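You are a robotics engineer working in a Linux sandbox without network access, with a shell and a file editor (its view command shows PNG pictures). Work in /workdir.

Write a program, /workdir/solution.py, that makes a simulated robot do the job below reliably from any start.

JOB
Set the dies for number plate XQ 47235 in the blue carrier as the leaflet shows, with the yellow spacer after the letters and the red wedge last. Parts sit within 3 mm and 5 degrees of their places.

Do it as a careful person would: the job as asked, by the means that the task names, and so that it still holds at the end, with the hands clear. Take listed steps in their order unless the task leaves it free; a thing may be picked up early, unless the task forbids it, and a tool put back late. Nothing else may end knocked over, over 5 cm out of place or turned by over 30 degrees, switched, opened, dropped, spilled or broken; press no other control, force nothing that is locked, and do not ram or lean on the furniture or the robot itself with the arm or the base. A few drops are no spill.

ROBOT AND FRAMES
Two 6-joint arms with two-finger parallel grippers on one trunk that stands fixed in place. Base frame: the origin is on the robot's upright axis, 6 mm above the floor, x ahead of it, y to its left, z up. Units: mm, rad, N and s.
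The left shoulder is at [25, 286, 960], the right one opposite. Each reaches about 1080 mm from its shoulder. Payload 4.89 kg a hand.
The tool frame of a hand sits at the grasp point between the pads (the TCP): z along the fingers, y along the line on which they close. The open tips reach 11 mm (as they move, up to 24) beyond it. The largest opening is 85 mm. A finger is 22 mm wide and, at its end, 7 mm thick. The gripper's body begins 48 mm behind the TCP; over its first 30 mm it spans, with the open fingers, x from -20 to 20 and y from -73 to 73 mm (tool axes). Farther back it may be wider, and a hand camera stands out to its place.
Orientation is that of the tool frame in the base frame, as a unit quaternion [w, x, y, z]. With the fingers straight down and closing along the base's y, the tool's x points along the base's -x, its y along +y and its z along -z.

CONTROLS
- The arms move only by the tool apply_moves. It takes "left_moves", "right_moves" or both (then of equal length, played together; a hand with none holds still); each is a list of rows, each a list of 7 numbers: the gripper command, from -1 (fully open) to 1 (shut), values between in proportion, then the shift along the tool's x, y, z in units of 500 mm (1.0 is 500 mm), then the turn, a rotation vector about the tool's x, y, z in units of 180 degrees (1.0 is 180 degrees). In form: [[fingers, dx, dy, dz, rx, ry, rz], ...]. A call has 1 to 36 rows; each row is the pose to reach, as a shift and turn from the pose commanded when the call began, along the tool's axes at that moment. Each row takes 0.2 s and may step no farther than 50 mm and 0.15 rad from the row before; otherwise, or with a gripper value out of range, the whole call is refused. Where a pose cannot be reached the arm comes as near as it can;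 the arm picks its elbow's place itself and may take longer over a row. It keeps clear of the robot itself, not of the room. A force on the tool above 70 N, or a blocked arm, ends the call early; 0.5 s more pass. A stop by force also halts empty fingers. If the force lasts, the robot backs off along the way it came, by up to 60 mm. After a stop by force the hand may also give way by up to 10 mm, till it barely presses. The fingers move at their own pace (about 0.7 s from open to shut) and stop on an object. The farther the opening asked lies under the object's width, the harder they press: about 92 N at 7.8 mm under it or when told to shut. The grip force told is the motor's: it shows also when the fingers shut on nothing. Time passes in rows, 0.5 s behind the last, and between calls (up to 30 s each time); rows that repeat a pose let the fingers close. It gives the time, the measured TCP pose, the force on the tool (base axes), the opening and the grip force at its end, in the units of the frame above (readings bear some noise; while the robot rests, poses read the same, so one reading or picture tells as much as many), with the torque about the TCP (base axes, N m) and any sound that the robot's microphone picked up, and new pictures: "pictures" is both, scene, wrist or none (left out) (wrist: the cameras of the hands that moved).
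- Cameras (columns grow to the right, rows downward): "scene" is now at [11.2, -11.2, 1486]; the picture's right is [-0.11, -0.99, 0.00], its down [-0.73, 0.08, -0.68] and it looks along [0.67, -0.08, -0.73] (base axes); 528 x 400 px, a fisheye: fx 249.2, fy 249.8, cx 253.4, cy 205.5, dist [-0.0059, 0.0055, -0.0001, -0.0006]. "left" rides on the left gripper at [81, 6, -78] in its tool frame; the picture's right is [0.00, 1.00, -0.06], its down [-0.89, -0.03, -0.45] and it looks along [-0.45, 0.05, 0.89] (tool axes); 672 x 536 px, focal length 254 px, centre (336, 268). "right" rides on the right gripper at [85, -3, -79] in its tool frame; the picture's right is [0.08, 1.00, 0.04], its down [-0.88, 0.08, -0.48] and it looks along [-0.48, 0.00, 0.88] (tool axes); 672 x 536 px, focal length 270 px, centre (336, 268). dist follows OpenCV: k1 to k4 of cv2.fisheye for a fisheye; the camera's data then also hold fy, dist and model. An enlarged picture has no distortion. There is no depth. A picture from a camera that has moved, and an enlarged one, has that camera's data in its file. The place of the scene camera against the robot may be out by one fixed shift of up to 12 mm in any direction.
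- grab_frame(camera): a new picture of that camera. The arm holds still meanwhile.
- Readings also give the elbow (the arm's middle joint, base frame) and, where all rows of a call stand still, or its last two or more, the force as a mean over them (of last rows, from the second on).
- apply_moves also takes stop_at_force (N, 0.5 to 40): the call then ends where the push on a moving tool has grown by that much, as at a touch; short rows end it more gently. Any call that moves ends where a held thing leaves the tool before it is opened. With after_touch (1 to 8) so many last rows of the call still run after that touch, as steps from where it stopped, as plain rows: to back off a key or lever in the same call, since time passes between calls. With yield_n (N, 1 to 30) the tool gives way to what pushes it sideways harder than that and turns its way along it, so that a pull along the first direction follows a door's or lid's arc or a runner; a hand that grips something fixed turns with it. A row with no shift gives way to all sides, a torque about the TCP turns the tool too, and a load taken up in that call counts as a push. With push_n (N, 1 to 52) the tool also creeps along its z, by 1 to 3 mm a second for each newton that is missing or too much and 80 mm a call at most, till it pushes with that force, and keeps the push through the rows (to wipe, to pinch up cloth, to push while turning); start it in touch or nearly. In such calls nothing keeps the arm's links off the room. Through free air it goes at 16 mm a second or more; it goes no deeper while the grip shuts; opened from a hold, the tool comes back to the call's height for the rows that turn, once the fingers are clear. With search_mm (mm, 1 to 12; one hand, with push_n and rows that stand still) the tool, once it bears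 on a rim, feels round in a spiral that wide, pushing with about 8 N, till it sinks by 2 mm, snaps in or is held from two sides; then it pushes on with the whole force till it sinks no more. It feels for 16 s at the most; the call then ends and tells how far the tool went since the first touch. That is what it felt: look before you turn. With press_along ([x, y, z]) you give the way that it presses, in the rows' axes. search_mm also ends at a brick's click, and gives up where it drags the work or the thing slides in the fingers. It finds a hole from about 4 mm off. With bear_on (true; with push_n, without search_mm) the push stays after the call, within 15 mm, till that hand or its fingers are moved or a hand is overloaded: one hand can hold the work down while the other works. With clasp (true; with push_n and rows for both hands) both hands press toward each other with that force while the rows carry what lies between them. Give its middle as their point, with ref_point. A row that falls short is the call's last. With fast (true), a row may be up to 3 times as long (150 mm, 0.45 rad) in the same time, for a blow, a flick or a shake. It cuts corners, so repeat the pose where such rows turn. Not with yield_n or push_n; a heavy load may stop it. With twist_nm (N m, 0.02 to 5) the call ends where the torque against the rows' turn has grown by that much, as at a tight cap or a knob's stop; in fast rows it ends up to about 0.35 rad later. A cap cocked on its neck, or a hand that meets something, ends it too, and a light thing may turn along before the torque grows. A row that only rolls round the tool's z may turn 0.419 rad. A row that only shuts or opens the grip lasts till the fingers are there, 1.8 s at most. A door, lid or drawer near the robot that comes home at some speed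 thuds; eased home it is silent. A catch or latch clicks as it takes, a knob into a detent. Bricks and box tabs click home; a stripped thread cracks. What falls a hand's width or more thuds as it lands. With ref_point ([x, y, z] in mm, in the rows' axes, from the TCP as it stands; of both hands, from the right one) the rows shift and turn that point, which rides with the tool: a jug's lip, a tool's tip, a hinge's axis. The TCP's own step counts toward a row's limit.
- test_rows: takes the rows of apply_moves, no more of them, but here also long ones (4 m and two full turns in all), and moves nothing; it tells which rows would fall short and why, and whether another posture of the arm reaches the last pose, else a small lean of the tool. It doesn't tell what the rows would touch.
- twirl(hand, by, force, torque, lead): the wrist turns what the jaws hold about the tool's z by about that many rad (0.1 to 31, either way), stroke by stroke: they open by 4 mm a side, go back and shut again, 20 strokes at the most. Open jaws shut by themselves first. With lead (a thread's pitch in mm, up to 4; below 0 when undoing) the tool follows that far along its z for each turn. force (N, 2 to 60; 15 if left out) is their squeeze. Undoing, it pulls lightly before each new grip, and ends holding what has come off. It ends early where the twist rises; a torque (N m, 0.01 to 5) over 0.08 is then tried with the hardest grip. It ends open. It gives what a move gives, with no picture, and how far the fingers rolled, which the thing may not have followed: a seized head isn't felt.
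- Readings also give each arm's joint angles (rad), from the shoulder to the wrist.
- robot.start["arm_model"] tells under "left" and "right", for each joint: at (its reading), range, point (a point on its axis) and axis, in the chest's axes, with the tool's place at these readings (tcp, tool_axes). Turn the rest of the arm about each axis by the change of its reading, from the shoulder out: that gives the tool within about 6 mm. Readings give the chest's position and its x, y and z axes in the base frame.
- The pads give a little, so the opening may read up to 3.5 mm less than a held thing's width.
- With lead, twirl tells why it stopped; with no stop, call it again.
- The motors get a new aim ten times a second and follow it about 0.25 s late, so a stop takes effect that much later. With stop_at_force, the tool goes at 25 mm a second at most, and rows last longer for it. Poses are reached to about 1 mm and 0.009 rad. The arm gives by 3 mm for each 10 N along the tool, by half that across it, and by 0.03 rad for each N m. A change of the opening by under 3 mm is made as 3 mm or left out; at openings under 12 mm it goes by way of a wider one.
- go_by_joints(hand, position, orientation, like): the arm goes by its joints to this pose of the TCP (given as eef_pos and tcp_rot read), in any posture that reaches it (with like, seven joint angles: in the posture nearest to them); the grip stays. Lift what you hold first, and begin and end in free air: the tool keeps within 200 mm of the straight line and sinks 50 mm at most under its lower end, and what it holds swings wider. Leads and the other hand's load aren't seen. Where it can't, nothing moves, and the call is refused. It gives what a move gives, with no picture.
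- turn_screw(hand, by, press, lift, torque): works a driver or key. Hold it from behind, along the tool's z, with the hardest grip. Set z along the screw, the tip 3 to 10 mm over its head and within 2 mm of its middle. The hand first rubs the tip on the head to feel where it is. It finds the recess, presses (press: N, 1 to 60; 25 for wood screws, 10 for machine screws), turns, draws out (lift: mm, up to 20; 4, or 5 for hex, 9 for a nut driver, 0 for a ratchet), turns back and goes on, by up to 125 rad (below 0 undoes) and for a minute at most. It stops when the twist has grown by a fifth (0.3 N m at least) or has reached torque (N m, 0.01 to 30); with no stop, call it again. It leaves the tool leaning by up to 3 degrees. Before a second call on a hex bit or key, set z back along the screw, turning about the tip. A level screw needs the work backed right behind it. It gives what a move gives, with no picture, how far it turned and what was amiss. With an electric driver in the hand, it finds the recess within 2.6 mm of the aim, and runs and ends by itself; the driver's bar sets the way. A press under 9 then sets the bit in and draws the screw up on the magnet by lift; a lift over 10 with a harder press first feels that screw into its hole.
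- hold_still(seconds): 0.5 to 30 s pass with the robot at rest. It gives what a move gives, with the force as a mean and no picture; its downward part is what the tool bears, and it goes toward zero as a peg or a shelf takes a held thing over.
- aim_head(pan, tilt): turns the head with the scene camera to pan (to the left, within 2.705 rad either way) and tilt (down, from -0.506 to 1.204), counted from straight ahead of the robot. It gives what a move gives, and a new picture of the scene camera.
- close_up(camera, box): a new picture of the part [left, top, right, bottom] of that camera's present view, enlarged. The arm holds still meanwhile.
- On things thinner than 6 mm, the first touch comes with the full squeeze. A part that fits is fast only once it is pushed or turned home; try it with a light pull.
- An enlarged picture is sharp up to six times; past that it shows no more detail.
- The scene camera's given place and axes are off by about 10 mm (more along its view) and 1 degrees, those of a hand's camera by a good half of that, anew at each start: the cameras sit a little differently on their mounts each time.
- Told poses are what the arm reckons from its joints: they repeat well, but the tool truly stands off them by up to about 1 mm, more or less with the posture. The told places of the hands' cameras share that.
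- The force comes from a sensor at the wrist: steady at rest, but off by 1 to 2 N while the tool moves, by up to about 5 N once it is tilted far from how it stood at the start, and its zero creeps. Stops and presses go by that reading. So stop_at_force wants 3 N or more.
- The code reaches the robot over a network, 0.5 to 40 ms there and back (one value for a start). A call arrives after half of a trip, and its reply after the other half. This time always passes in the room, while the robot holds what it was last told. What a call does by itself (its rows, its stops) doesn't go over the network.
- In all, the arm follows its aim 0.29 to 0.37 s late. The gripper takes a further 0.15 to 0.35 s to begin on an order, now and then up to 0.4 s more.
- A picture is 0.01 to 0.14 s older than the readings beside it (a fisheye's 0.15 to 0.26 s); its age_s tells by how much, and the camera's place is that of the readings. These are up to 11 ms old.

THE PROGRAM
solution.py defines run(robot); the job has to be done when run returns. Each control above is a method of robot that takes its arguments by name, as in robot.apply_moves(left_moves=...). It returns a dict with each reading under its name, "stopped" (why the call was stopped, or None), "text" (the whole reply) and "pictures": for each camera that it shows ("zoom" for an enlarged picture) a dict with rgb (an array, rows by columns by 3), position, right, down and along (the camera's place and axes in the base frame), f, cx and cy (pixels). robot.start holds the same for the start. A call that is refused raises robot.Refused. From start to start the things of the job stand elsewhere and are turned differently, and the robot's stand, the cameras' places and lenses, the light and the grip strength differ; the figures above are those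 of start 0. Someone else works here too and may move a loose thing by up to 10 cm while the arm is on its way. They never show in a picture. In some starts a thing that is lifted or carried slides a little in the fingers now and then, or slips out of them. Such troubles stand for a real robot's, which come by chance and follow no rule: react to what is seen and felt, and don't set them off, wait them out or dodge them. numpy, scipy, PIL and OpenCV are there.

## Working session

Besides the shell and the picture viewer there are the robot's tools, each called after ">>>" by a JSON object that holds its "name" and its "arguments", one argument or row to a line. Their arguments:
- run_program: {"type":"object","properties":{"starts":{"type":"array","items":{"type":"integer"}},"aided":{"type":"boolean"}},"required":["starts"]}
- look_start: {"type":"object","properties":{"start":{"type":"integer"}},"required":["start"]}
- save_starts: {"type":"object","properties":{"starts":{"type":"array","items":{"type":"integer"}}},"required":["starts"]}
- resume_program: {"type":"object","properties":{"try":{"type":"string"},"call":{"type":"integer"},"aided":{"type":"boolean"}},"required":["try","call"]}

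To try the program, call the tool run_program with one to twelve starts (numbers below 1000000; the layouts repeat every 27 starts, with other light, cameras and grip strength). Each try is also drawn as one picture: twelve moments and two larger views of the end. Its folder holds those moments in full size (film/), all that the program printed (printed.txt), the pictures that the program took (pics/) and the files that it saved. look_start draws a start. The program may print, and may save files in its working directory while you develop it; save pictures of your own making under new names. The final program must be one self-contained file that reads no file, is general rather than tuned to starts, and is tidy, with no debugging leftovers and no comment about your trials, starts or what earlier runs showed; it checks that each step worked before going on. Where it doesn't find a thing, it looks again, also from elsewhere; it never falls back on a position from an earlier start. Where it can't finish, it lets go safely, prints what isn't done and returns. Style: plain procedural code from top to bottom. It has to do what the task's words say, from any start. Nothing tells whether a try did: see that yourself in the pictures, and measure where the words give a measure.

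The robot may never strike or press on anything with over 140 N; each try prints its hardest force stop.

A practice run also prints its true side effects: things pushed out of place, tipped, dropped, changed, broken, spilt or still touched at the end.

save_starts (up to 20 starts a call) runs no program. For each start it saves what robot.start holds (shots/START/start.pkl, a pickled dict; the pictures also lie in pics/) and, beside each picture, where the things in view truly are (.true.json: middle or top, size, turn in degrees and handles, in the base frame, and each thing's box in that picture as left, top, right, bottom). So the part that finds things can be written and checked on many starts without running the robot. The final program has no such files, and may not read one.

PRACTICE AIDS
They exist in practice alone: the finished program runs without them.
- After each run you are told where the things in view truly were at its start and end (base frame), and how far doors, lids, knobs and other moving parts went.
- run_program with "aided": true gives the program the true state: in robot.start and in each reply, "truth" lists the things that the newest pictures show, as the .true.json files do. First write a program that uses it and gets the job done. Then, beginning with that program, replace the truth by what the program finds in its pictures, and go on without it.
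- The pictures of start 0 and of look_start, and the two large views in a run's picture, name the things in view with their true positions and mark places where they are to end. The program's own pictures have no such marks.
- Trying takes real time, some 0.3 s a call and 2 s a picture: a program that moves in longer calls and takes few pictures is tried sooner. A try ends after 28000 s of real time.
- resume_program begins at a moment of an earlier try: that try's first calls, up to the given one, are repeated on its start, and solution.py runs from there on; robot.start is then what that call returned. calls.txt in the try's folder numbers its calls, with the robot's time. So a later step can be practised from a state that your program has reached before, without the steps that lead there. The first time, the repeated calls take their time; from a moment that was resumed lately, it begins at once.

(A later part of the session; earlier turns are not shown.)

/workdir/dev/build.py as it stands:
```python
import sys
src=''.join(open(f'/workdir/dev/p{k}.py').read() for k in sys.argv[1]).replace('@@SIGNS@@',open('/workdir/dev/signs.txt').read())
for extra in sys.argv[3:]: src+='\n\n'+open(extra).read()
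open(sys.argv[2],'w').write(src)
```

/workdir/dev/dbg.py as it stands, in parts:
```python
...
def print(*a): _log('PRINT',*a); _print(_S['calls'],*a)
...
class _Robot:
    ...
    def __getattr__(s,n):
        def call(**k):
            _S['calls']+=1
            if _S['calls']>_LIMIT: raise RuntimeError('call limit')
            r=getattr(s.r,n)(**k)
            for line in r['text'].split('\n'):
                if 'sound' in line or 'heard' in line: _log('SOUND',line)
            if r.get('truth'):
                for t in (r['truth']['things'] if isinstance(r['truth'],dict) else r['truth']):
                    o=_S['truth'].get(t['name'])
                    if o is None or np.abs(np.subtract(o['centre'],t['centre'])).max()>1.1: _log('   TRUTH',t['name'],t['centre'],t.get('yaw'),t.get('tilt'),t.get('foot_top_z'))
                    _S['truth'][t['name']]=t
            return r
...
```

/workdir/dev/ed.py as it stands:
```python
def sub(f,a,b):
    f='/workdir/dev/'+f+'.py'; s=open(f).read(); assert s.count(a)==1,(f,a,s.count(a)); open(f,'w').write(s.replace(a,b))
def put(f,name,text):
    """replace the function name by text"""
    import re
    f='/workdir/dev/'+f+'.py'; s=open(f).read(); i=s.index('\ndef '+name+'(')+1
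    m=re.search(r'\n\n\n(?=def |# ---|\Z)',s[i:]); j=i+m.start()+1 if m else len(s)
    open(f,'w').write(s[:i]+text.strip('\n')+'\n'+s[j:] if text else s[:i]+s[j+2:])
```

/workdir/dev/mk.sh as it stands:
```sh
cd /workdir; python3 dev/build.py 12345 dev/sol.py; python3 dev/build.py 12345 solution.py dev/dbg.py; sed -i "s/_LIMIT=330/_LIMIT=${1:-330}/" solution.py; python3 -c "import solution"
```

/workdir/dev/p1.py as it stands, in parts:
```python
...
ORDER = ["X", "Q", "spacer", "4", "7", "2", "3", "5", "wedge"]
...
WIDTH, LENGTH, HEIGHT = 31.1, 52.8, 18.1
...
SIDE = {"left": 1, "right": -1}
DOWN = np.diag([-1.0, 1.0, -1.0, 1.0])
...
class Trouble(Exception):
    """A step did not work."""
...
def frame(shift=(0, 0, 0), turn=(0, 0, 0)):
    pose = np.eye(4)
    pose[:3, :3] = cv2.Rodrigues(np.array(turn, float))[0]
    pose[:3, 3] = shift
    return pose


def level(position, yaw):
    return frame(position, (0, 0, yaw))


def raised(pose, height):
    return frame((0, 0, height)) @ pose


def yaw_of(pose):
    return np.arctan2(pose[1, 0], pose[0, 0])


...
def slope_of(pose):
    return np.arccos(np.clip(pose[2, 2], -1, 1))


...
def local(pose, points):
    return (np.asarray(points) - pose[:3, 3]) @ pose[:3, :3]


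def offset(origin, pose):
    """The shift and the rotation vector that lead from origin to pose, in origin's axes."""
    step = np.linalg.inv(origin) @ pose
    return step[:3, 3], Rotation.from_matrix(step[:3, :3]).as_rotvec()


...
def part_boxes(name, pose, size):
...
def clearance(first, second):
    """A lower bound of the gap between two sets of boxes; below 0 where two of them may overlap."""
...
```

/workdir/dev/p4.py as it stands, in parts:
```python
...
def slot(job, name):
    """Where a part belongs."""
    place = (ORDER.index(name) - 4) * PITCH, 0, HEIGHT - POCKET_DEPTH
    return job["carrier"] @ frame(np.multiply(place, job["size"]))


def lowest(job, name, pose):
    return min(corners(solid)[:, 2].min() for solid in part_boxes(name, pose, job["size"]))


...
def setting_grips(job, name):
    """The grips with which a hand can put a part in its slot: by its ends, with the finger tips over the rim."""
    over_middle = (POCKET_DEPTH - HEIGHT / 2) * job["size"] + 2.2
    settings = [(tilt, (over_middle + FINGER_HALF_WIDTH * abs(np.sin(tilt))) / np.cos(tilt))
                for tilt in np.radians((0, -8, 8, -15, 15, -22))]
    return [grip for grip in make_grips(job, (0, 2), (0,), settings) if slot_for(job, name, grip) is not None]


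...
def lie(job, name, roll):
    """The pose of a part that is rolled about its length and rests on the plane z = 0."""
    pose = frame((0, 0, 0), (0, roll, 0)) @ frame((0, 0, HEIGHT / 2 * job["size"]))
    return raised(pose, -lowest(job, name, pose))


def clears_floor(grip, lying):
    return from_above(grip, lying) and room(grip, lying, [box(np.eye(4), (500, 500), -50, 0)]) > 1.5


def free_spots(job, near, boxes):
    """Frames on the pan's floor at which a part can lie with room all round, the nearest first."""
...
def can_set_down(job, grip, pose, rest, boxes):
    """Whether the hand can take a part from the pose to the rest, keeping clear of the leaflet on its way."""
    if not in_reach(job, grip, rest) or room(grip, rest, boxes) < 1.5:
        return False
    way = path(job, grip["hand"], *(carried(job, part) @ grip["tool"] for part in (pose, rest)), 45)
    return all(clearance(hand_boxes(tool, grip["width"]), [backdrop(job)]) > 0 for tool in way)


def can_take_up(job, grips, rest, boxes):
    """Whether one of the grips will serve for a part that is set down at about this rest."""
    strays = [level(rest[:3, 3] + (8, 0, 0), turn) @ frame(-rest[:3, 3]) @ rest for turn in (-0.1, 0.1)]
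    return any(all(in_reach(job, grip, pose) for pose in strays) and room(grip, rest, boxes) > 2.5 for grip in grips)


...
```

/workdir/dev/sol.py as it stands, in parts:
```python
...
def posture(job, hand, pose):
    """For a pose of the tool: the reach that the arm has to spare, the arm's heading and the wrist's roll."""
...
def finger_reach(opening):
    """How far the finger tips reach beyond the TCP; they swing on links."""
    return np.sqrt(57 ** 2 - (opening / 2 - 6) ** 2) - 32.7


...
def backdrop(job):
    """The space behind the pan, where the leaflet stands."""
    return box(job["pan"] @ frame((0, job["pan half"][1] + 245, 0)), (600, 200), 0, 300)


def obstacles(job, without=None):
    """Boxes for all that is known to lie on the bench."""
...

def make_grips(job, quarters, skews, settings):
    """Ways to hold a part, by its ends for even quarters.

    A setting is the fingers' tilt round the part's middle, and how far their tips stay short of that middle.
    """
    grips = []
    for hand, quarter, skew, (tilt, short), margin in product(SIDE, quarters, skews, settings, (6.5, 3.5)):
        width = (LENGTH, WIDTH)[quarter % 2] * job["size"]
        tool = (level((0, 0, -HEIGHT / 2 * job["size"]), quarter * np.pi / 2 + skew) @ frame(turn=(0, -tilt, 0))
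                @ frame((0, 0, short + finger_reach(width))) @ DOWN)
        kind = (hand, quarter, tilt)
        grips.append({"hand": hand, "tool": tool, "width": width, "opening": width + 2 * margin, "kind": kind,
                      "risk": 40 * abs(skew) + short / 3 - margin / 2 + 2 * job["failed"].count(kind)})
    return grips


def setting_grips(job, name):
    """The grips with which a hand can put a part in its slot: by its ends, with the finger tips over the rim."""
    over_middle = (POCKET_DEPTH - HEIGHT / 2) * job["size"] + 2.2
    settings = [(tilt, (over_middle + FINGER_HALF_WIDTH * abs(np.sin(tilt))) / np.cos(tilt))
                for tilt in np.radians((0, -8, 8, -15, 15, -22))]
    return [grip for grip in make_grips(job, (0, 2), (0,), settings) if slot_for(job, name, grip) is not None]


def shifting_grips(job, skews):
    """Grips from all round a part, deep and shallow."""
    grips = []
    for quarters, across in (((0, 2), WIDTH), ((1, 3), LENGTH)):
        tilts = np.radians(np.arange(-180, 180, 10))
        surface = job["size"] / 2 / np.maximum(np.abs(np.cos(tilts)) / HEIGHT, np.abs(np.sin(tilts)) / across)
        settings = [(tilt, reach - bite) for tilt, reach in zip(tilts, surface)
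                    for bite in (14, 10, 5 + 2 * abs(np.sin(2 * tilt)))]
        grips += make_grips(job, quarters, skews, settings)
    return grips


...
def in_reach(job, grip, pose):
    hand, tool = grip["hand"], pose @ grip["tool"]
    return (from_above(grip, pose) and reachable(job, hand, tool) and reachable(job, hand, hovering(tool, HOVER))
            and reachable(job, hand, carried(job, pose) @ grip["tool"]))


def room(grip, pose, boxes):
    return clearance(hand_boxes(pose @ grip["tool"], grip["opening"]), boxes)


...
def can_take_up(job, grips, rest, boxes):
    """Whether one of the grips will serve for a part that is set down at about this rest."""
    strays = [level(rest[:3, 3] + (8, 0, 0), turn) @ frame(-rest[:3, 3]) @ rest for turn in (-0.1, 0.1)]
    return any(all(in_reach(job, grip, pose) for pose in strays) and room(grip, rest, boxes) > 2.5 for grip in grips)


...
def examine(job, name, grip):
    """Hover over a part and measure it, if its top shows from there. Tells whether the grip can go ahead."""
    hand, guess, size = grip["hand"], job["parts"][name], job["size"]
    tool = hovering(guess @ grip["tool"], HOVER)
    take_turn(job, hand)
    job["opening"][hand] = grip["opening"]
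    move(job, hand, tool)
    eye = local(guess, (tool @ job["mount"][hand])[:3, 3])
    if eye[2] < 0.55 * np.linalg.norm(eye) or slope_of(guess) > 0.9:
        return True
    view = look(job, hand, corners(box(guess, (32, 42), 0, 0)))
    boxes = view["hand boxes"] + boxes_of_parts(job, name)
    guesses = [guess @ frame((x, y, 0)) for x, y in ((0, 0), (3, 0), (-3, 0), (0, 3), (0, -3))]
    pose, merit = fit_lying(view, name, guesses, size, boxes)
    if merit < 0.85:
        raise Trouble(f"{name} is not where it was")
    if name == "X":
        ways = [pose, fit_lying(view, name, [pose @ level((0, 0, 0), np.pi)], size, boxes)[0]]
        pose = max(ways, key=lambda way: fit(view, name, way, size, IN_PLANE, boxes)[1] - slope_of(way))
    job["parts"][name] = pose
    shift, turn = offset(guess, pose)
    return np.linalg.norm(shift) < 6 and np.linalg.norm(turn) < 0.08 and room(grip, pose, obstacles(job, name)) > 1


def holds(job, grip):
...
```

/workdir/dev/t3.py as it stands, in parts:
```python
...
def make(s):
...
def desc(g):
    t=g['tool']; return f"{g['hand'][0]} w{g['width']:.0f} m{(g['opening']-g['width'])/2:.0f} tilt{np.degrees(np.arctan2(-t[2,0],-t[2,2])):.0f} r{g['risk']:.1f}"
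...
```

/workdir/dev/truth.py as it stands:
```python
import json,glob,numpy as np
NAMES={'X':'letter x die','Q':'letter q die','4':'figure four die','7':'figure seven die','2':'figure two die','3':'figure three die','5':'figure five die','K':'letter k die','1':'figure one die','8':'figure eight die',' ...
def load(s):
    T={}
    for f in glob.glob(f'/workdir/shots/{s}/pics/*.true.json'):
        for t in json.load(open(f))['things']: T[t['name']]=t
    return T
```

```bash
cd /workdir && cut -c1-200 runs/017_start2/log.txt | grep -v "seated\|find_parts\|  fit\|play short" | awk '($1>=300 && $1<=315)|| $1>=328' 
```

```text
300     TRUTH figure five die [735.0, -174.0, 794.0] 4.0 2 [783.0, 805.0]
301     TRUTH figure five die [735.0, -182.0, 795.0] -1.0 0 [784.0, 805.0]
302      TRUTH figure five die [735.0, -183.0, 750.0] -1.0 0 [740.0, 760.0]
302  feel  left <713.8 -181.9 755.0 y-1.4 s120.0> -> 5.77 at <713.6 -182.2 760.8 y-1.1 s120.1> F[0.1, 0.9, -1.2] w52.8/79 stopped in row 20 (left hand): the force on the tool changed by as much as was
303  set_fingers  left 60.76 -> None at <713.6 -182.2 760.8 y-1.3 s120.1> F[-0.2, 0.9, -2.3] w61.6/0 
304 search_part  5 ([ 735.  -182.5  756.8])
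309 plan  5 -> ({right w53 m6.5 tilt-0.0 tcp[ 0.   0.  11.4]} None) 
309 examine  5 {right w53 m6.5 tilt-0.0 tcp[ 0.   0.  11.4]}
310     TRUTH figure five die [723.0, -109.0, 750.0] 0.0 0 [740.0, 760.0]
311     TRUTH figure five die [721.0, -102.0, 750.0] 0.0 0 [740.0, 760.0]
311  best_fit -> (<738.6 -183.2 756.7 y-1.3 s0.0> 0.24) 5 view#311 moved [3. 0. 0.]
311 PRINT Trying again: 5 is not where it was.
311 recover  5
311 search_part  5 ([ 735.6 -183.1  756.7])
312     TRUTH figure five die [721.0, -97.0, 750.0] 0.0 0 [740.0, 760.0]
313 plan  5 -> ({right w53 m6.5 tilt-0.0 tcp[ 0.   0.  11.4]} None) 
313 examine  5 {right w53 m6.5 tilt-0.0 tcp[ 0.   0.  11.4]}
328  set_fingers  right 60.76 -> None at <810.4 -173.7 780.7 y-91.2 s180.0> F[-1.2, -0.8, 0.1] w61.6/0 
329 = -> True 
329 inspect  right (X Q spacer 4 7 2 3 5)
331 plan  wedge -> ({right w53 m6.5 tilt110.0 tcp[-21.7   0.  -16.9]} <772.7 -272.5 754.3 y-91.4 s90.0>) 
331 examine  wedge {right w53 m6.5 tilt110.0 tcp[-21.7   0.  -16.9]}
332 = -> True 
332 pick  wedge {right w53 m6.5 tilt110.0 tcp[-21.7   0.  -16.9]}
334  feel  right <924.4 -85.1 780.7 y70.5 s172.3> -> 8.22 at <925.2 -85.5 788.9 y70.5 s172.3> F[-0.7, -0.7, 2.1] w66.5/1 stopped in row 11 (right hand): the force on the tool changed by as much as was
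335 PRINT Trying again: the fingers met something on the way down to wedge.
335 recover  wedge
335 search_part  wedge ([923.  -89.8 753.7])
343  find_tumbled_wedge -> <934.8 -92.4 753.7 y-107.2 s117.4> 
343 plan  wedge -> ({right w53 m6.5 tilt-100.0 tcp[ 22.    0.  -12.9]} <773.2 -254.4 754.3 y-91.4 s90.0>) 
343 examine  wedge {right w53 m6.5 tilt-100.0 tcp[ 22.    0.  -12.9]}
344 = -> True 
344 pick  wedge {right w53 m6.5 tilt-100.0 tcp[ 22.    0.  -12.9]}
346  feel  right <934.7 -90.9 779.2 y-104.7 s162.6> -> 0.79 at <934.2 -91.2 778.6 y-104.9 s162.4> F[-0.4, -0.3, -0.8] w66.5/0 
347  set_fingers  right 42.76 -> None at <934.1 -91.2 778.8 y-104.9 s162.6> F[-1.4, -0.8, -0.1] w52.8/76 
348     TRUTH locking wedge [934.0, -92.0, 765.0] 75.0 118 [744.0, 787.0]
349     TRUTH locking wedge [935.0, -92.0, 797.0] 75.0 118 [776.0, 819.0]
349 set_down  wedge {right w53 m6.5 tilt-100.0 tcp[ 22.    0.  -12.9]} <773.2 -254.4 754.3 y-91.4 s90.0>
350     TRUTH locking wedge [800.0, -223.0, 799.0] -54.0 96 [782.0, 816.0]
351     TRUTH locking wedge [773.0, -254.0, 799.0] -27.0 90 [783.0, 815.0]
352      TRUTH locking wedge [774.0, -255.0, 755.0] -28.0 90 [739.0, 772.0]
352  feel  right <772.8 -267.3 771.3 y88.6 s170.0> -> 6.44 at <773.2 -267.5 777.7 y88.7 s170.0> F[-1.2, -0.4, 0.6] w52.8/76 stopped in row 20 (right hand): the force on the tool changed by as much as 
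353  set_fingers  right 60.76 -> None at <773.2 -267.5 777.7 y88.7 s170.0> F[-1.3, -1.0, -0.6] w61.2/0 
354 search_part  wedge ([ 773.2 -254.4  754.3])
362  find_tumbled_wedge -> <773.8 -254.5 755.6 y71.2 s91.7> 
362 plan  wedge -> ({right w53 m6.5 tilt-90.0 tcp[22.1  0.  -9. ]} <773.2 -254.4 754.3 y-91.4 s90.0>) 
362 examine  wedge {right w53 m6.5 tilt-90.0 tcp[22.1  0.  -9. ]}
363 = -> True 
363 pick  wedge {right w53 m6.5 tilt-90.0 tcp[22.1  0.  -9. ]}
365  feel  right <773.6 -262.9 777.9 y87.7 s178.3> -> 0.35 at <773.9 -262.9 777.7 y87.5 s178.2> F[-0.8, -0.4, -0.2] w66.5/0 
366  set_fingers  right 42.76 -> None at <773.9 -262.9 777.9 y88.1 s178.2> F[-0.9, -0.5, 0.9] w52.8/70 
367     TRUTH locking wedge [774.0, -255.0, 767.0] -45.0 90 [751.0, 782.0]
368     TRUTH locking wedge [774.0, -255.0, 799.0] -13.0 90 [783.0, 814.0]
368 set_down  wedge {right w53 m6.5 tilt-90.0 tcp[22.1  0.  -9. ]} <773.2 -254.4 754.3 y-91.4 s90.0>
370      TRUTH locking wedge [774.0, -255.0, 756.0] 74.0 88 [739.0, 772.0]
370  feel  right <772.9 -263.4 771.4 y88.6 s180.0> -> 6.86 at <773.3 -263.9 778.2 y88.5 s179.9> F[-1.1, -0.6, 0.0] w52.8/70 stopped in row 21 (right hand): the force on the tool changed by as much as 
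371  set_fingers  right 60.76 -> None at <773.3 -263.9 778.2 y88.5 s179.8> F[-1.2, -0.9, 0.2] w61.2/0 
372 search_part  wedge ([ 773.2 -254.4  754.3])
380  find_tumbled_wedge -> <773.4 -254.8 755.8 y75.4 s91.4> 
380 plan  wedge -> ({right w53 m6.5 tilt-60.0 tcp[27.5  0.   6.8]} <735.0 -182.5 756.8 y178.6 s0.0>) 
380 examine  wedge {right w53 m6.5 tilt-60.0 tcp[27.5  0.   6.8]}
381 = -> True 
381 pick  wedge {right w53 m6.5 tilt-60.0 tcp[27.5  0.   6.8]}
383  feel  right <773.8 -247.4 783.1 y88.2 s148.6> -> 0.54 at <774.2 -247.1 783.4 y88.0 s148.6> F[-0.7, -0.4, 1.3] w66.5/0 
384  set_fingers  right 42.76 -> None at <774.1 -246.9 783.5 y88.5 s148.6> F[-0.9, -0.4, 1.4] w52.8/86 
385     TRUTH locking wedge [774.0, -255.0, 766.0] 142.0 90 [751.0, 782.0]
386     TRUTH locking wedge [774.0, -255.0, 798.0] 178.0 90 [782.0, 814.0]
386 set_down  wedge {right w53 m6.5 tilt-60.0 tcp[27.5  0.   6.8]} <735.0 -182.5 756.8 y178.6 s0.0>
387     TRUTH locking wedge [734.0, -224.0, 792.0] -154.0 50 [769.0, 815.0]
388     TRUTH locking wedge [737.0, -206.0, 799.0] -37.0 10 [779.0, 818.0]
389     TRUTH locking wedge [737.0, -183.0, 801.0] -2.0 1 [784.0, 818.0]
390      TRUTH locking wedge [737.0, -183.0, 757.0] -2.0 2 [739.0, 774.0]
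390  feel  right <707.5 -181.8 758.7 y-1.4 s120.0> -> 5.56 at <707.9 -182.2 764.2 y-1.8 s119.7> F[-0.8, -0.8, 2.3] w52.8/86 stopped in row 20 (right hand): the force on the tool changed by as much as 
391  set_fingers  right 60.76 -> None at <707.9 -182.2 764.3 y-1.9 s120.3> F[-1.3, -1.2, 0.9] w61.2/0 
392 search_part  wedge ([ 735.  -182.5  756.8])
396 plan  wedge -> ({right w53 m6.5 tilt-0.0 tcp[ 0.   0.  11.4]} None) 
396 examine  wedge {right w53 m6.5 tilt-0.0 tcp[ 0.   0.  11.4]}
398  best_fit -> (<737.2 -182.5 755.8 y-1.6 s0.6> 0.97) wedge view#398 moved [ 0.6 -0.1 -2.8]
398  best_fit -> (<737.1 -182.5 755.9 y-1.6 s0.0> 0.97) wedge view#398 moved [-0.1  0.   0.1]
398 = -> True 
398 pick  wedge {right w53 m6.5 tilt-0.0 tcp[ 0.   0.  11.4]}
400  feel  right <737.1 -182.5 767.4 y178.4 s180.0> -> 0.27 at <737.0 -182.5 767.6 y178.6 s179.7> F[-1.3, -0.3, -0.7] w66.1/0 
401 PRINT File "solution.py", line 705, in set_fingers
    play(job, hand, [job["aim"][hand]] * 6)
    ~~~~^^^^^^^^^^^^^^^^^^^^^^^^^^^^^^^^^^^
  File "solution.py", line 1427, in play
    r=_play(job,hand,poses,**o)
  File "solution.py", line 674, in play
    job["reading"] = job["robot"].apply_moves(**{hand + "_moves": rows}, **options)
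                     ~~~~~~~~~~~~~~~~~~~~~~~~^^^^^^^^^^^^^^^^^^^^^^^^^^^^^^^^^^^^^^
  File "solution.py", line 1449, in call
    if _S['calls']>_LIMIT: raise RuntimeError('call limit')
                           ^^^^^^^^^^^^^^^^^^^^^^^^^^^^^^^^
RuntimeError: call limit
401 PRINT real 808 s
```

```bash
cd /workdir && cat > /tmp/e2.py <<'E'
from ed import *
put('p4','make_grips','''
def make_grips(job, quarters, settings, quirks=((0, 0),)):
    """Ways to hold a part, by its ends for even quarters.

    A setting is the fingers' tilt round the part's middle, and how far their tips stay short of that middle.
    A quirk is their skew against the part, and how far off its middle they take it.
    """
    grips = []
    for hand, quarter, (skew, aside), (tilt, short), margin in product(SIDE, quarters, quirks, settings, (6.5, 3.5)):
        width = (LENGTH, WIDTH)[quarter % 2] * job["size"]
        tool = (level((0, 0, -HEIGHT / 2 * job["size"]), quarter * np.pi / 2 + skew)
                @ frame((aside, 0, 0), (0, -tilt, 0)) @ frame((0, 0, short + finger_reach(width))) @ DOWN)
        kind = (hand, quarter, tilt)
        risk = 40 * abs(skew) + abs(aside) + short / 3 - margin / 2 + 2 * job["failed"].count(kind)
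        grips.append({"hand": hand, "tool": tool, "width": width, "opening": width + 2 * margin, "kind": kind,
                      "risk": risk})
    return grips
''')
sub('p4','make_grips(job, (0, 2), (0,), settings)','make_grips(job, (0, 2), settings)')
put('p4','shifting_grips','''
def shifting_grips(job, quirks=((0, 0),)):
    """Grips from all round a part, deep and shallow."""
    grips = []
    for quarters, across in (((0, 2), WIDTH), ((1, 3), LENGTH)):
        tilts = np.radians(np.arange(-180, 180, 10))
        surface = job["size"] / 2 / np.maximum(np.abs(np.cos(tilts)) / HEIGHT, np.abs(np.sin(tilts)) / across)
        settings = [(tilt, reach - bite) for tilt, reach in zip(tilts, surface)
                    for bite in (14, 10, 5 + 2 * abs(np.sin(2 * tilt)))]
        grips += make_grips(job, quarters, settings, quirks)
    return grips
''')
put('p4','usable','''
def usable(job, grips, pose, boxes, gap=1.5):
    """Those grips that reach a part at this pose and keep this gap to the boxes, the safest first."""
    def risk(grip):
        tool = pose @ grip["tool"]
        return (grip["risk"] + 7 * slope_of(tool @ DOWN) - 2 * min(room(grip, pose, boxes), 3)
                - min(posture(job, grip["hand"], tool)[0], 100) / 100)

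    return sorted((grip for grip in grips if in_reach(job, grip, pose) and room(grip, pose, boxes) > gap), key=risk)
''')
sub('p4','room(grip, rest, boxes) > 2.5','room(grip, rest, boxes) > 3.5')
E
PYTHONPATH=dev python3 /tmp/e2.py; grep -n "room(grip" dev/p5.py
```

```text
24:    return np.linalg.norm(shift) < 6 and np.linalg.norm(turn) < 0.08 and room(grip, pose, obstacles(job, name)) > 1
```

```bash
cd /workdir && cat > /tmp/e3.py <<'E'
from ed import *
put('p4','make_grips','''
def make_grips(job, quarters, settings, skews=(0,)):
    """Ways to hold a part, by its ends for even quarters.

    A setting is the fingers' tilt round the part's middle, and how far their tips stay beside and short of it.
    """
    grips = []
    for hand, quarter, skew, (tilt, aside, short), margin in product(SIDE, quarters, skews, settings, (6.5, 3.5)):
        width = (LENGTH, WIDTH)[quarter % 2] * job["size"]
        tool = (level((0, 0, -HEIGHT / 2 * job["size"]), quarter * np.pi / 2 + skew) @ frame(turn=(0, -tilt, 0))
                @ frame((aside, 0, short + finger_reach(width))) @ DOWN)
        kind = (hand, quarter, tilt)
        grips.append({"hand": hand, "tool": tool, "width": width, "opening": width + 2 * margin, "kind": kind,
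                      "risk": 40 * abs(skew) + (abs(aside) + short) / 3 - margin / 2 + 2 * job["failed"].count(kind)})
    return grips
''')
sub('p4','settings = [(tilt, (over_middle','settings = [(tilt, 0, (over_middle')
put('p4','shifting_grips','''
def shifting_grips(job, skews=(0,), asides=(0,)):
    """Grips from all round a part, deep and shallow."""
    grips = []
    for quarters, across in (((0, 2), WIDTH), ((1, 3), LENGTH)):
        half, settings = np.array([across, HEIGHT]) / 2 * job["size"], []
        for tilt, aside in product(np.radians(np.arange(-180, 180, 10)), asides):
            start, way = aside * np.array([np.cos(tilt), np.sin(tilt)]), np.array([-np.sin(tilt), np.cos(tilt)])
            surface = ((half - np.sign(way) * start) / (np.abs(way) + 1e-9)).min()
            settings += [(tilt, aside, surface - bite) for bite in (14, 10, 5 + 2 * abs(np.sin(2 * tilt)))]
        grips += make_grips(job, quarters, settings, skews)
    return grips
''')
put('p4','plan','''
def plan_shift(job, name, grips, boxes):
    """One of the grips and a pose on the pan to bring the part to, or None.

    The part is laid face up; failing that on a side, or face down, at a spot from where it can be turned on.
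    """
    pose, spots = job["parts"][name], free_spots(job, slot(job, name), boxes)
    onward = sorted(setting_grips(job, name), key=lambda grip: grip["risk"])[:4]
    for rolls in ((0,), (np.pi / 2, -np.pi / 2), () if name == "wedge" else (np.pi,)):
        lies = [lie(job, name, roll) for roll in rolls]
        for grip, lying in product(grips, lies):
            if clears_floor(grip, lying):
                for rest in (spot @ lying for spot in spots):
                    if can_set_down(job, grip, pose, rest, boxes) and can_take_up(job, onward, rest, boxes):
                        return grip, rest
        onward = [grip for grip in shifting_grips(job) if any(clears_floor(grip, lying) for lying in lies)]
    return None


def plan(job, name):
    """The next move of a part, as a grip and a pose on the pan; no pose where it can go straight to its slot.

    A part that is hemmed in is taken off its middle, and at need with the fingers brushing its neighbours.
    """
    pose, boxes = job["parts"][name], obstacles(job, name)
    for grip in usable(job, setting_grips(job, name), pose, boxes):
        return grip, None
    skews = (0, 0.16, -0.16) if abs(pose[2, 2]) > 0.995 else (0,)
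    for asides, gap in (((0,), 1.5), ((8, -8), 1.5), ((0, 8, -8), -2.5)):
        shift = plan_shift(job, name, usable(job, shifting_grips(job, skews, asides), pose, boxes, gap), boxes)
        if shift is not None:
            return shift
    raise Trouble(f"no grip takes {name} from where it lies")
''')
sub('p5','''    shift, turn = offset(guess, pose)
    return np.linalg.norm(shift) < 6 and np.linalg.norm(turn) < 0.08 and room(grip, pose, obstacles(job, name)) > 1
''','''    shift, turn = offset(guess, pose)
    planned, measured = (room(grip, place, obstacles(job, name)) for place in (guess, pose))
    return np.linalg.norm(shift) < 6 and np.linalg.norm(turn) < 0.08 and measured > min(planned, 1.5) - 0.5
''')
E
PYTHONPATH=dev python3 /tmp/e3.py; tail -c 100 dev/p4.py | cat -A | tail -4; bash dev/mk.sh 700
cat > dev/t7.py <<'E'
# random drop positions / mover displacements: how often is there no plan?
from t3 import *
import collections
rng=np.random.default_rng(int(sys.argv[1])); C=collections.Counter(); tmax=0
def dd(p): return '<%.0f %.0f %.0f y%.0f s%.0f>'%(*p[:3,3],np.degrees(yaw_of(p)),np.degrees(slope_of(p)))
t00=time.time()
while time.time()-t00<float(sys.argv[2]):
    s=rng.integers(0,20); job=make(s)
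    if job is None: continue
    k=rng.integers(0,9); n=ORDER[k]
    if n not in job['parts']: continue
    for m in ORDER[:k]: job['parts'][m]=slot(job,m)
    kind=rng.choice(['move','move','up','side','back'])
    turn={'side':(0,np.pi/2,0),'back':(0,np.pi if n!='wedge' else 2.05,0)}.get(kind,(0,0,0))
    p0=job['parts'][n]
    if kind=='move': a=rng.uniform(0,6.3); xy=p0[:3,3]+rng.uniform(30,100)*np.array([np.cos(a),np.sin(a),0])
    else: xy=p0[:3,3]+(slot(job,n)[:3,3]-p0[:3,3])*rng.uniform()+rng.normal(0,15,3)
    p=level(xy,rng.uniform(-3.14,3.14))@frame(turn=turn)
    inside=(np.abs(local(job['pan'],xy)[:2])<job['pan half']).all()
    p=raised(p,job['pan'][2,3]-(0 if inside else 5)-lowest(job,n,p))
    if clearance(part_boxes(n,raised(p,.5),job['size']),obstacles(job,n)[1:])<0: continue
    job['parts'][n]=p; out=f'{s} {n} {kind} {dd(p)} pan{local(job["pan"],xy)}'; res='LOOP'
    for i in range(6):
        t0=time.time()
        try: g,rest=plan(job,n)
        except Trouble as e: res='FAIL'; break
        finally: tmax=max(tmax,time.time()-t0)
        r=room(g,job['parts'][n],obstacles(job,n))
        out+=f' | {desc(g)} room{r:.1f} {dd(rest) if rest is not None else "SLOT"}'
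        if r<1.5: C['tight']+=1; print('TIGHT',out)
        if rest is None: res=i; break
        job['parts'][n]=rest
    C[kind,res]+=1
    if isinstance(res,str): print(res,out,'%.1fs'%(time.time()-t0),flush=True)
print(sorted(C.items(),key=str),tmax)
E
cd dev && python3 t7.py 0 300
```

```text
            return shift$
    raise Trouble(f"no grip takes {name} from where it lies")$
$
$
FAIL 8 3 move <1020 459 766 y-38 s0> pan[-483.  225.   13.] 4.1s
FAIL 13 spacer move <1007 152 750 y-149 s0> pan[-214.  194.   19.] 3.9s
FAIL 8 3 side <957 408 763 y-101 s90> pan[-436.  160.   -6.] 2.4s
TIGHT 14 5 move <983 434 759 y143 s0> pan[-450.  193.   14.] | l w33 m4 tilt-60 r7.9 room-1.9 <765 -239 764 y95 s0>
[('tight', 1), ((np.str_('back'), 2), 69), ((np.str_('back'), 3), 8), ((np.str_('move'), 'FAIL'), 2), ((np.str_('move'), 0), 261), ((np.str_('move'), 1), 54), ((np.str_('side'), 'FAIL'), 1), ((np.str_('side'), 1), 58), ((np.str_('side'), 2), 26), ((np.str_('up'), 0), 55), ((np.str_('up'), 1), 16)] 9.327675580978394
```

```bash
cd /workdir/dev && cat truth.py && cat > /tmp/l.py <<'E'
from t3 import *
for s in range(20):
    job=make(s); T=load(s)
    if job is None: continue
    L=T.get('die leaflet')
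    ys=[(round(local(job['pan'],p[:3,3])[1]),round(local(job['pan'],p[:3,3])[0]),n) for n,p in job['parts'].items()]
    print(s,job['pan half'],L and (local(job['pan'],L['centre']),L['size'],round(L['yaw']-np.degrees(yaw_of(job['pan'])))),max(ys),min(ys),[k for k in T if k not in NAMES.values() and not k.startswith('die ')])
E
PYTHONPATH=. python3 /tmp/l.py
```

```text
import json,glob,numpy as np
NAMES={'X':'letter x die','Q':'letter q die','4':'figure four die','7':'figure seven die','2':'figure two die','3':'figure three die','5':'figure five die','K':'letter k die','1':'figure one die','8':'figure eight die','spacer':'seal spacer','wedge':'locking wedge'}
def load(s):
    T={}
    for f in glob.glob(f'/workdir/shots/{s}/pics/*.true.json'):
        for t in json.load(open(f))['things']: T[t['name']]=t
    return TTraceback (most recent call last):
  File "/tmp/l.py", line 1, in <module>
    from t3 import *
  File "/workdir/dev/t3.py", line 3, in <module>
    from sol import *
  File "/workdir/dev/sol.py", line 12, in <module>
    import cv2
ModuleNotFoundError: No module named 'cv2'
```

```bash
cd /workdir/dev && PYTHONPATH=$PYTHONPATH:. python3 /tmp/l.py
```

```text
0 [410. 166.] None (95, 237, 'spacer') (-126, 444, '2') []
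1 [406. 167.] None (96, -288, '5') (-123, -122, 'X') []
2 [410. 163.] None (103, -245, '5') (-69, -211, 'K') []
3 [416. 157.] None (112, 223, 'Q') (-120, 216, '4') []
4 [410. 162.] None (98, 198, '2') (-129, 153, 'X') []
5 [404. 168.] None (116, -334, '3') (-124, 232, '7') []
7 [410. 167.] None (130, 497, 'wedge') (-123, 469, '2') []
8 [410. 163.] None (163, -453, '3') (-108, -328, 'spacer') []
10 [410. 163.] None (87, 181, '2') (-121, 128, '3') []
11 [406. 158.] None (106, 343, 'wedge') (-113, 433, '4') []
12 [414. 158.] None (91, -109, '3') (-134, 116, 'X') []
13 [416. 162.] None (106, 81, '4') (-131, 171, '7') []
14 [414. 159.] None (120, -466, '5') (-127, -38, 'Q') []
15 [410. 163.] None (99, -186, '3') (-130, -34, 'X') []
16 [410. 166.] None (82, -69, 'wedge') (-132, 375, '2') []
17 [410. 163.] None (99, -265, '4') (-124, 217, '5') []
18 [410. 163.] None (136, -476, '3') (-88, 372, '5') []
19 [410. 163.] None (109, -186, '7') (-116, -285, '4') []
```

```bash
cd /workdir && for r in 010_start0 014_start1 013_start2 011_start3 014_start7; do echo $r; grep -h "TRUTH die leaflet\|TRUTH die pan" runs/$r/log.txt; done; python3 - <<'E'
import cv2,numpy as np,glob
ims=[]
for s in (0,1,2,3,5,7,8,13,14,18,10,16):
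    im=cv2.imread(glob.glob(f'/workdir/shots/{s}/pics/*scene.png')[0]); ims.append(cv2.resize(im[70:270,110:410],None,fx=1.6,fy=1.6,interpolation=cv2.INTER_CUBIC))
cv2.imwrite('/tmp/m.png',np.vstack([np.hstack(ims[i:i+3]) for i in range(0,12,3)]))
E
```

```text
010_start0
  1    TRUTH die pan [793.0, 73.0, 741.0] -83.0 0 [734.0, 747.0]
  2    TRUTH die leaflet [1097.0, -3.0, 867.0] -87.0 0 [734.0, 1000.0]
014_start1
  1    TRUTH die pan [905.0, -156.0, 738.0] -96.0 0 [732.0, 744.0]
  6     TRUTH die leaflet [1209.0, -243.0, 864.0] -95.0 0 [732.0, 997.0]
013_start2
  2    TRUTH die pan [840.0, -83.0, 741.0] -91.0 0 [735.0, 747.0]
  4     TRUTH die leaflet [1161.0, -36.0, 867.0] -86.0 0 [735.0, 1000.0]
011_start3
  1    TRUTH die pan [891.0, 161.0, 738.0] -83.0 0 [732.0, 744.0]
  4     TRUTH die leaflet [1226.0, 191.0, 865.0] -79.0 0 [732.0, 997.0]
014_start7
  1    TRUTH die pan [795.0, 102.0, 749.0] -85.0 0 [742.0, 755.0]
  2    TRUTH die leaflet [1130.0, -9.0, 875.0] -78.0 0 [742.0, 1008.0]
```

View /tmp/m.png

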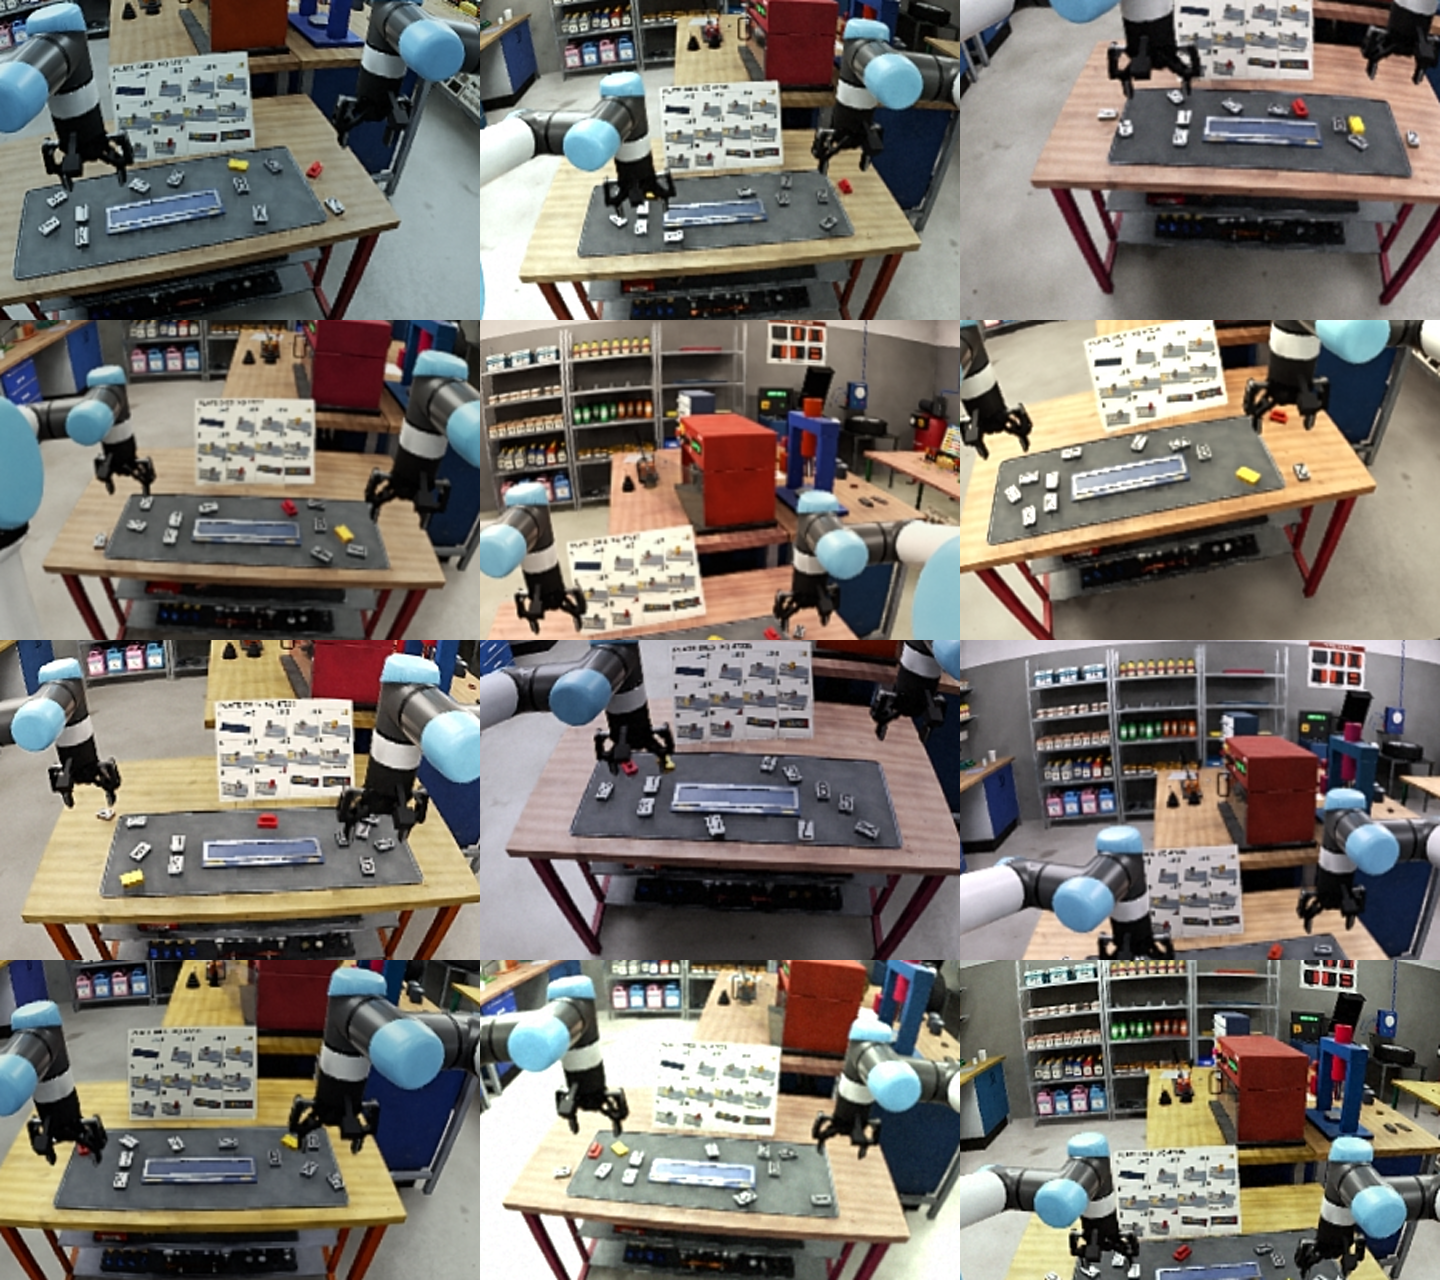

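```bash
cd /workdir && ls runs/014_start7/pics | head -5; grep -rhoE '"name": "die leaflet"[^}]*' --include=*.json . | cut -c1-140 | sort | uniq | head -20; du -sh runs; df -h /workdir | tail -1
```

```text
000_left.json
000_left.png
000_right.json
000_right.png
000_scene.json
302M	runs
/dev/vda        252G  1.8G   80G   3% /
```

```bash
cd /workdir && cat > /tmp/e4.py <<'E'
from ed import *
sub('p3','(600, 200), 0, 300)','(job["pan half"][0] - 30, 200), 0, 300)')
sub('dbg',"t.get('foot_top_z'))","t.get('foot_top_z'),t.get('size') if o is None else '')")
E
PYTHONPATH=dev python3 /tmp/e4.py; bash dev/mk.sh 600
```

```text
(no output)
```

>>> {"name": "run_program", "arguments": {
  "starts": [5,8,14,10,6,9],
  "aided": true
}}

```text
start 5: the program ran to its end; ended at 405 s after 211 calls; force stops 0; side effects: none; picture: runs/018_start5/film.png
truly, at the start (base frame, mm): letter x die middle [918.0, -429.0, 746.0], turned 57.0 degrees; letter q die middle [741.0, 353.0, 750.0], turned 55.0 degrees; seal spacer middle [919.0, -169.0, 749.0], turned 127.0 degrees; figure four die middle [917.0, 137.0, 750.0], turned -108.0 degrees; figure seven die middle [727.0, -233.0, 750.0], turned 145.0 degrees; figure two die middle [819.0, 314.0, 750.0], turned 94.0 degrees; figure three die middle [927.0, 348.0, 750.0], turned -113.0 degrees; figure five die middle [923.0, -3.0, 750.0], turned -66.0 degrees; locking wedge middle [914.0, -339.0, 757.0], turned -79.0 degrees; letter k die middle [747.0, 218.0, 750.0], turned -86.0 degrees; figure eight die middle [860.0, -208.0, 750.0], turned -86.0 degrees; figure one die middle [831.0, 224.0, 750.0], turned -86.0 degrees; die carrier middle [806.0, 5.0, 750.0], turned -86.0 degrees; die pan middle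 [836.0, 7.0, 742.0], turned -86.0 degrees
truly, at the end (base frame, mm): letter x die middle [798.0, 129.0, 763.0], turned -86.0 degrees; letter q die middle [800.0, 98.0, 763.0], turned -86.0 degrees; seal spacer middle [802.0, 68.0, 762.0], turned 94.0 degrees; figure four die middle [804.0, 37.0, 763.0], turned -86.0 degrees; figure seven die middle [806.0, 7.0, 763.0], turned -86.0 degrees; figure two die middle [808.0, -24.0, 763.0], turned -86.0 degrees; figure three die middle [810.0, -55.0, 763.0], turned -86.0 degrees; figure five die middle [813.0, -85.0, 763.0], turned -86.0 degrees; locking wedge middle [815.0, -118.0, 770.0], turned -86.0 degrees; letter k die middle [747.0, 218.0, 750.0], turned -86.0 degrees
211 All nine parts sit in their slots.
211 real 361 s

start 8: the program ran to its end; ended at 370 s after 206 calls; force stops 0; side effects: none; picture: runs/018_start8/film.png
truly, at the start (base frame, mm): letter x die middle [920.0, -349.0, 764.0], turned 156.0 degrees; letter q die middle [910.0, 316.0, 764.0], turned -170.0 degrees; seal spacer middle [695.0, 286.0, 762.0], turned -155.0 degrees; figure four die middle [788.0, 280.0, 764.0], turned 63.0 degrees; figure seven die middle [868.0, -317.0, 764.0], turned -115.0 degrees; figure two die middle [812.0, -366.0, 764.0], turned -160.0 degrees; figure three die middle [959.0, 425.0, 759.0], turned 156.0 degrees; figure five die middle [733.0, -300.0, 764.0], turned -92.0 degrees; locking wedge middle [908.0, -54.0, 770.0], turned -4.0 degrees; letter k die middle [739.0, 180.0, 764.0], turned -87.0 degrees; figure one die middle [817.0, 184.0, 764.0], turned -87.0 degrees; figure eight die middle [840.0, -253.0, 764.0], turned -87.0 degrees; die carrier middle [791.0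, -37.0, 763.0], turned -87.0 degrees
truly, at the end (base frame, mm): letter x die middle [786.0, 88.0, 777.0], turned -87.0 degrees; letter q die middle [787.0, 57.0, 777.0], turned -87.0 degrees; seal spacer middle [789.0, 26.0, 775.0], turned 93.0 degrees; figure four die middle [790.0, -4.0, 777.0], turned -87.0 degrees; figure seven die middle [792.0, -35.0, 777.0], turned -87.0 degrees; figure two die middle [793.0, -66.0, 777.0], turned -87.0 degrees; figure three die middle [795.0, -97.0, 777.0], turned -87.0 degrees; figure five die middle [797.0, -128.0, 777.0], turned -87.0 degrees; locking wedge middle [798.0, -160.0, 783.0], turned 93.0 degrees; letter k die middle [739.0, 180.0, 764.0], turned -87.0 degrees
206 All nine parts sit in their slots.
206 real 337 s

start 14: the program ran to its end; ended at 408 s after 213 calls; force stops 0; side effects: none; picture: runs/018_start14/film.png
truly, at the start (base frame, mm): letter x die middle [928.0, -369.0, 756.0], turned -13.0 degrees; letter q die middle [700.0, -4.0, 756.0], turned 163.0 degrees; seal spacer middle [764.0, -312.0, 755.0], turned -94.0 degrees; figure four die middle [816.0, -392.0, 756.0], turned -142.0 degrees; figure seven die middle [717.0, 324.0, 756.0], turned -15.0 degrees; figure two die middle [899.0, 128.0, 756.0], turned -49.0 degrees; figure three die middle [906.0, 207.0, 756.0], turned -65.0 degrees; figure five die middle [909.0, 444.0, 751.0], turned 129.0 degrees; locking wedge middle [933.0, -215.0, 763.0], turned -115.0 degrees; letter k die middle [739.0, 184.0, 756.0], turned -85.0 degrees; figure one die middle [819.0, 191.0, 756.0], turned -85.0 degrees; figure eight die middle [858.0, -251.0, 756.0], turned -85.0 degrees; die carrier middle [801.0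, -33.0, 756.0], turned -85.0 degrees; die pan middle [829.0, -31.0, 747.0], turned -85.0 degrees
truly, at the end (base frame, mm): letter x die middle [789.0, 99.0, 770.0], turned -85.0 degrees; letter q die middle [792.0, 66.0, 770.0], turned -85.0 degrees; seal spacer middle [795.0, 33.0, 769.0], turned 95.0 degrees; figure four die middle [798.0, 1.0, 770.0], turned -85.0 degrees; figure seven die middle [801.0, -32.0, 770.0], turned -85.0 degrees; figure two die middle [804.0, -65.0, 770.0], turned -85.0 degrees; figure three die middle [807.0, -97.0, 770.0], turned -85.0 degrees; figure five die middle [810.0, -130.0, 770.0], turned -85.0 degrees; locking wedge middle [813.0, -165.0, 777.0], turned -85.0 degrees; letter k die middle [739.0, 184.0, 756.0], turned -85.0 degrees
213 All nine parts sit in their slots.
213 real 364 s

start 10: the program ran to its end; ended at 548 s after 283 calls; force stops 0; side effects: none; picture: runs/018_start10/film.png
truly, at the start (base frame, mm): letter x die middle [757.0, -199.0, 758.0], turned -173.0 degrees; letter q die middle [760.0, 579.0, 753.0], turned -158.0 degrees; seal spacer middle [890.0, 430.0, 756.0], turned 141.0 degrees; figure four die middle [783.0, 444.0, 758.0], turned -99.0 degrees; figure seven die middle [924.0, 134.0, 758.0], turned 109.0 degrees; figure two die middle [946.0, -28.0, 758.0], turned -92.0 degrees; figure three die middle [736.0, 14.0, 758.0], turned -142.0 degrees; figure five die middle [948.0, -107.0, 758.0], turned 20.0 degrees; locking wedge middle [867.0, 507.0, 765.0], turned 90.0 degrees; figure eight die middle [868.0, -62.0, 758.0], turned -87.0 degrees; letter k die middle [769.0, 355.0, 758.0], turned -87.0 degrees; figure one die middle [849.0, 359.0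, 758.0], turned -87.0 degrees; die carrier middle [821.0, 147.0, 757.0], turned -87.0 degrees
truly, at the end (base frame, mm): letter x die middle [815.0, 273.0, 771.0], turned -87.0 degrees; letter q die middle [817.0, 242.0, 771.0], turned -87.0 degrees; seal spacer middle [818.0, 211.0, 770.0], turned 93.0 degrees; figure four die middle [819.0, 179.0, 771.0], turned -87.0 degrees; figure seven die middle [821.0, 148.0, 771.0], turned -87.0 degrees; figure two die middle [823.0, 117.0, 771.0], turned -87.0 degrees; figure three die middle [824.0, 86.0, 771.0], turned -87.0 degrees; figure five die middle [825.0, 54.0, 771.0], turned -88.0 degrees; locking wedge middle [827.0, 22.0, 778.0], turned -88.0 degrees; letter k die middle [769.0, 355.0, 758.0], turned -87.0 degrees
117 Trying again: the left hand did not get through: stopped in row 3 (left hand): the held thing left the tool; the commanded pose is now the measured one.
283 All nine parts sit in their slots.
283 real 493 s

start 6: the program ran to its end; ended at 510 s after 247 calls; force stops 0; side effects: none; picture: runs/018_start6/film.png
truly, at the start (base frame, mm): letter x die middle [836.0, -335.0, 748.0], turned 46.0 degrees; letter q die middle [967.0, -323.0, 748.0], turned -82.0 degrees; seal spacer middle [852.0, 293.0, 746.0], turned -139.0 degrees; figure four die middle [786.0, -432.0, 743.0], turned -71.0 degrees; figure seven die middle [1002.0, -238.0, 748.0], turned 45.0 degrees; figure two die middle [941.0, 314.0, 748.0], turned 80.0 degrees; figure three die middle [760.0, -46.0, 748.0], turned 101.0 degrees; figure five die middle [958.0, 183.0, 748.0], turned -24.0 degrees; locking wedge middle [772.0, 255.0, 754.0], turned -95.0 degrees; figure eight die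 middle [896.0, -217.0, 748.0], turned -89.0 degrees; letter k die middle [812.0, 202.0, 748.0], turned -89.0 degrees
truly, at the end (base frame, mm): letter x die middle [855.0, 122.0, 761.0], turned -89.0 degrees; letter q die middle [855.0, 90.0, 761.0], turned -89.0 degrees; seal spacer middle [855.0, 58.0, 760.0], turned 91.0 degrees; figure four die middle [855.0, 26.0, 761.0], turned -89.0 degrees; figure seven die middle [856.0, -6.0, 761.0], turned -89.0 degrees; figure two die middle [856.0, -38.0, 761.0], turned -89.0 degrees; figure three die middle [857.0, -70.0, 761.0], turned -89.0 degrees; figure five die middle [857.0, -103.0, 761.0], turned -89.0 degrees; locking wedge middle [858.0, -138.0, 770.0], turned 90.0 degrees
70 Trying again: Q is not where it was.
136 Trying again: the right hand did not get through: stopped in row 6 (right hand): the held thing left the tool; the commanded pose is now the measured one.
223 Trying again: the right hand did not get through: stopped in row 4 (right hand): the held thing left the tool; the commanded pose is now the measured one.
247 All nine parts sit in their slots.
247 real 460 s

start 9: the program ran to its end; ended at 515 s after 258 calls; force stops 0; side effects: none; picture: runs/018_start9/film.png
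truly, at the start (base frame, mm): letter x die middle [1012.0, -5.0, 747.0], turned -171.0 degrees; letter q die middle [976.0, 321.0, 747.0], turned -73.0 degrees; seal spacer middle [740.0, 444.0, 746.0], turned 103.0 degrees; figure four die middle [1000.0, -109.0, 747.0], turned -85.0 degrees; figure seven die middle [933.0, 452.0, 747.0], turned 62.0 degrees; figure two die middle [840.0, -223.0, 747.0], turned 103.0 degrees; figure three die middle [792.0, 39.0, 747.0], turned -167.0 degrees; figure five die middle [778.0, 144.0, 747.0], turned -148.0 degrees; locking wedge middle [803.0, -176.0, 754.0], turned 131.0 degrees; letter k die middle [808.0, 325.0, 747.0], turned -84.0 degrees
truly, at the end (base frame, mm): letter x die middle [860.0, 242.0, 761.0], turned -84.0 degrees; letter q die middle [863.0, 211.0, 761.0], turned -84.0 degrees; seal spacer middle [865.0, 179.0, 759.0], turned 96.0 degrees; figure four die middle [869.0, 148.0, 761.0], turned -84.0 degrees; figure seven die middle [872.0, 116.0, 761.0], turned -84.0 degrees; figure two die middle [875.0, 84.0, 761.0], turned -84.0 degrees; figure three die middle [878.0, 53.0, 761.0], turned -84.0 degrees; figure five die middle [881.0, 21.0, 761.0], turned -84.0 degrees; locking wedge middle [884.0, -11.0, 767.0], turned -85.0 degrees; letter k die middle [808.0, 325.0, 747.0], turned -84.0 degrees
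40 Trying again: X is not where it was.
258 All nine parts sit in their slots.
258 real 449 s
```

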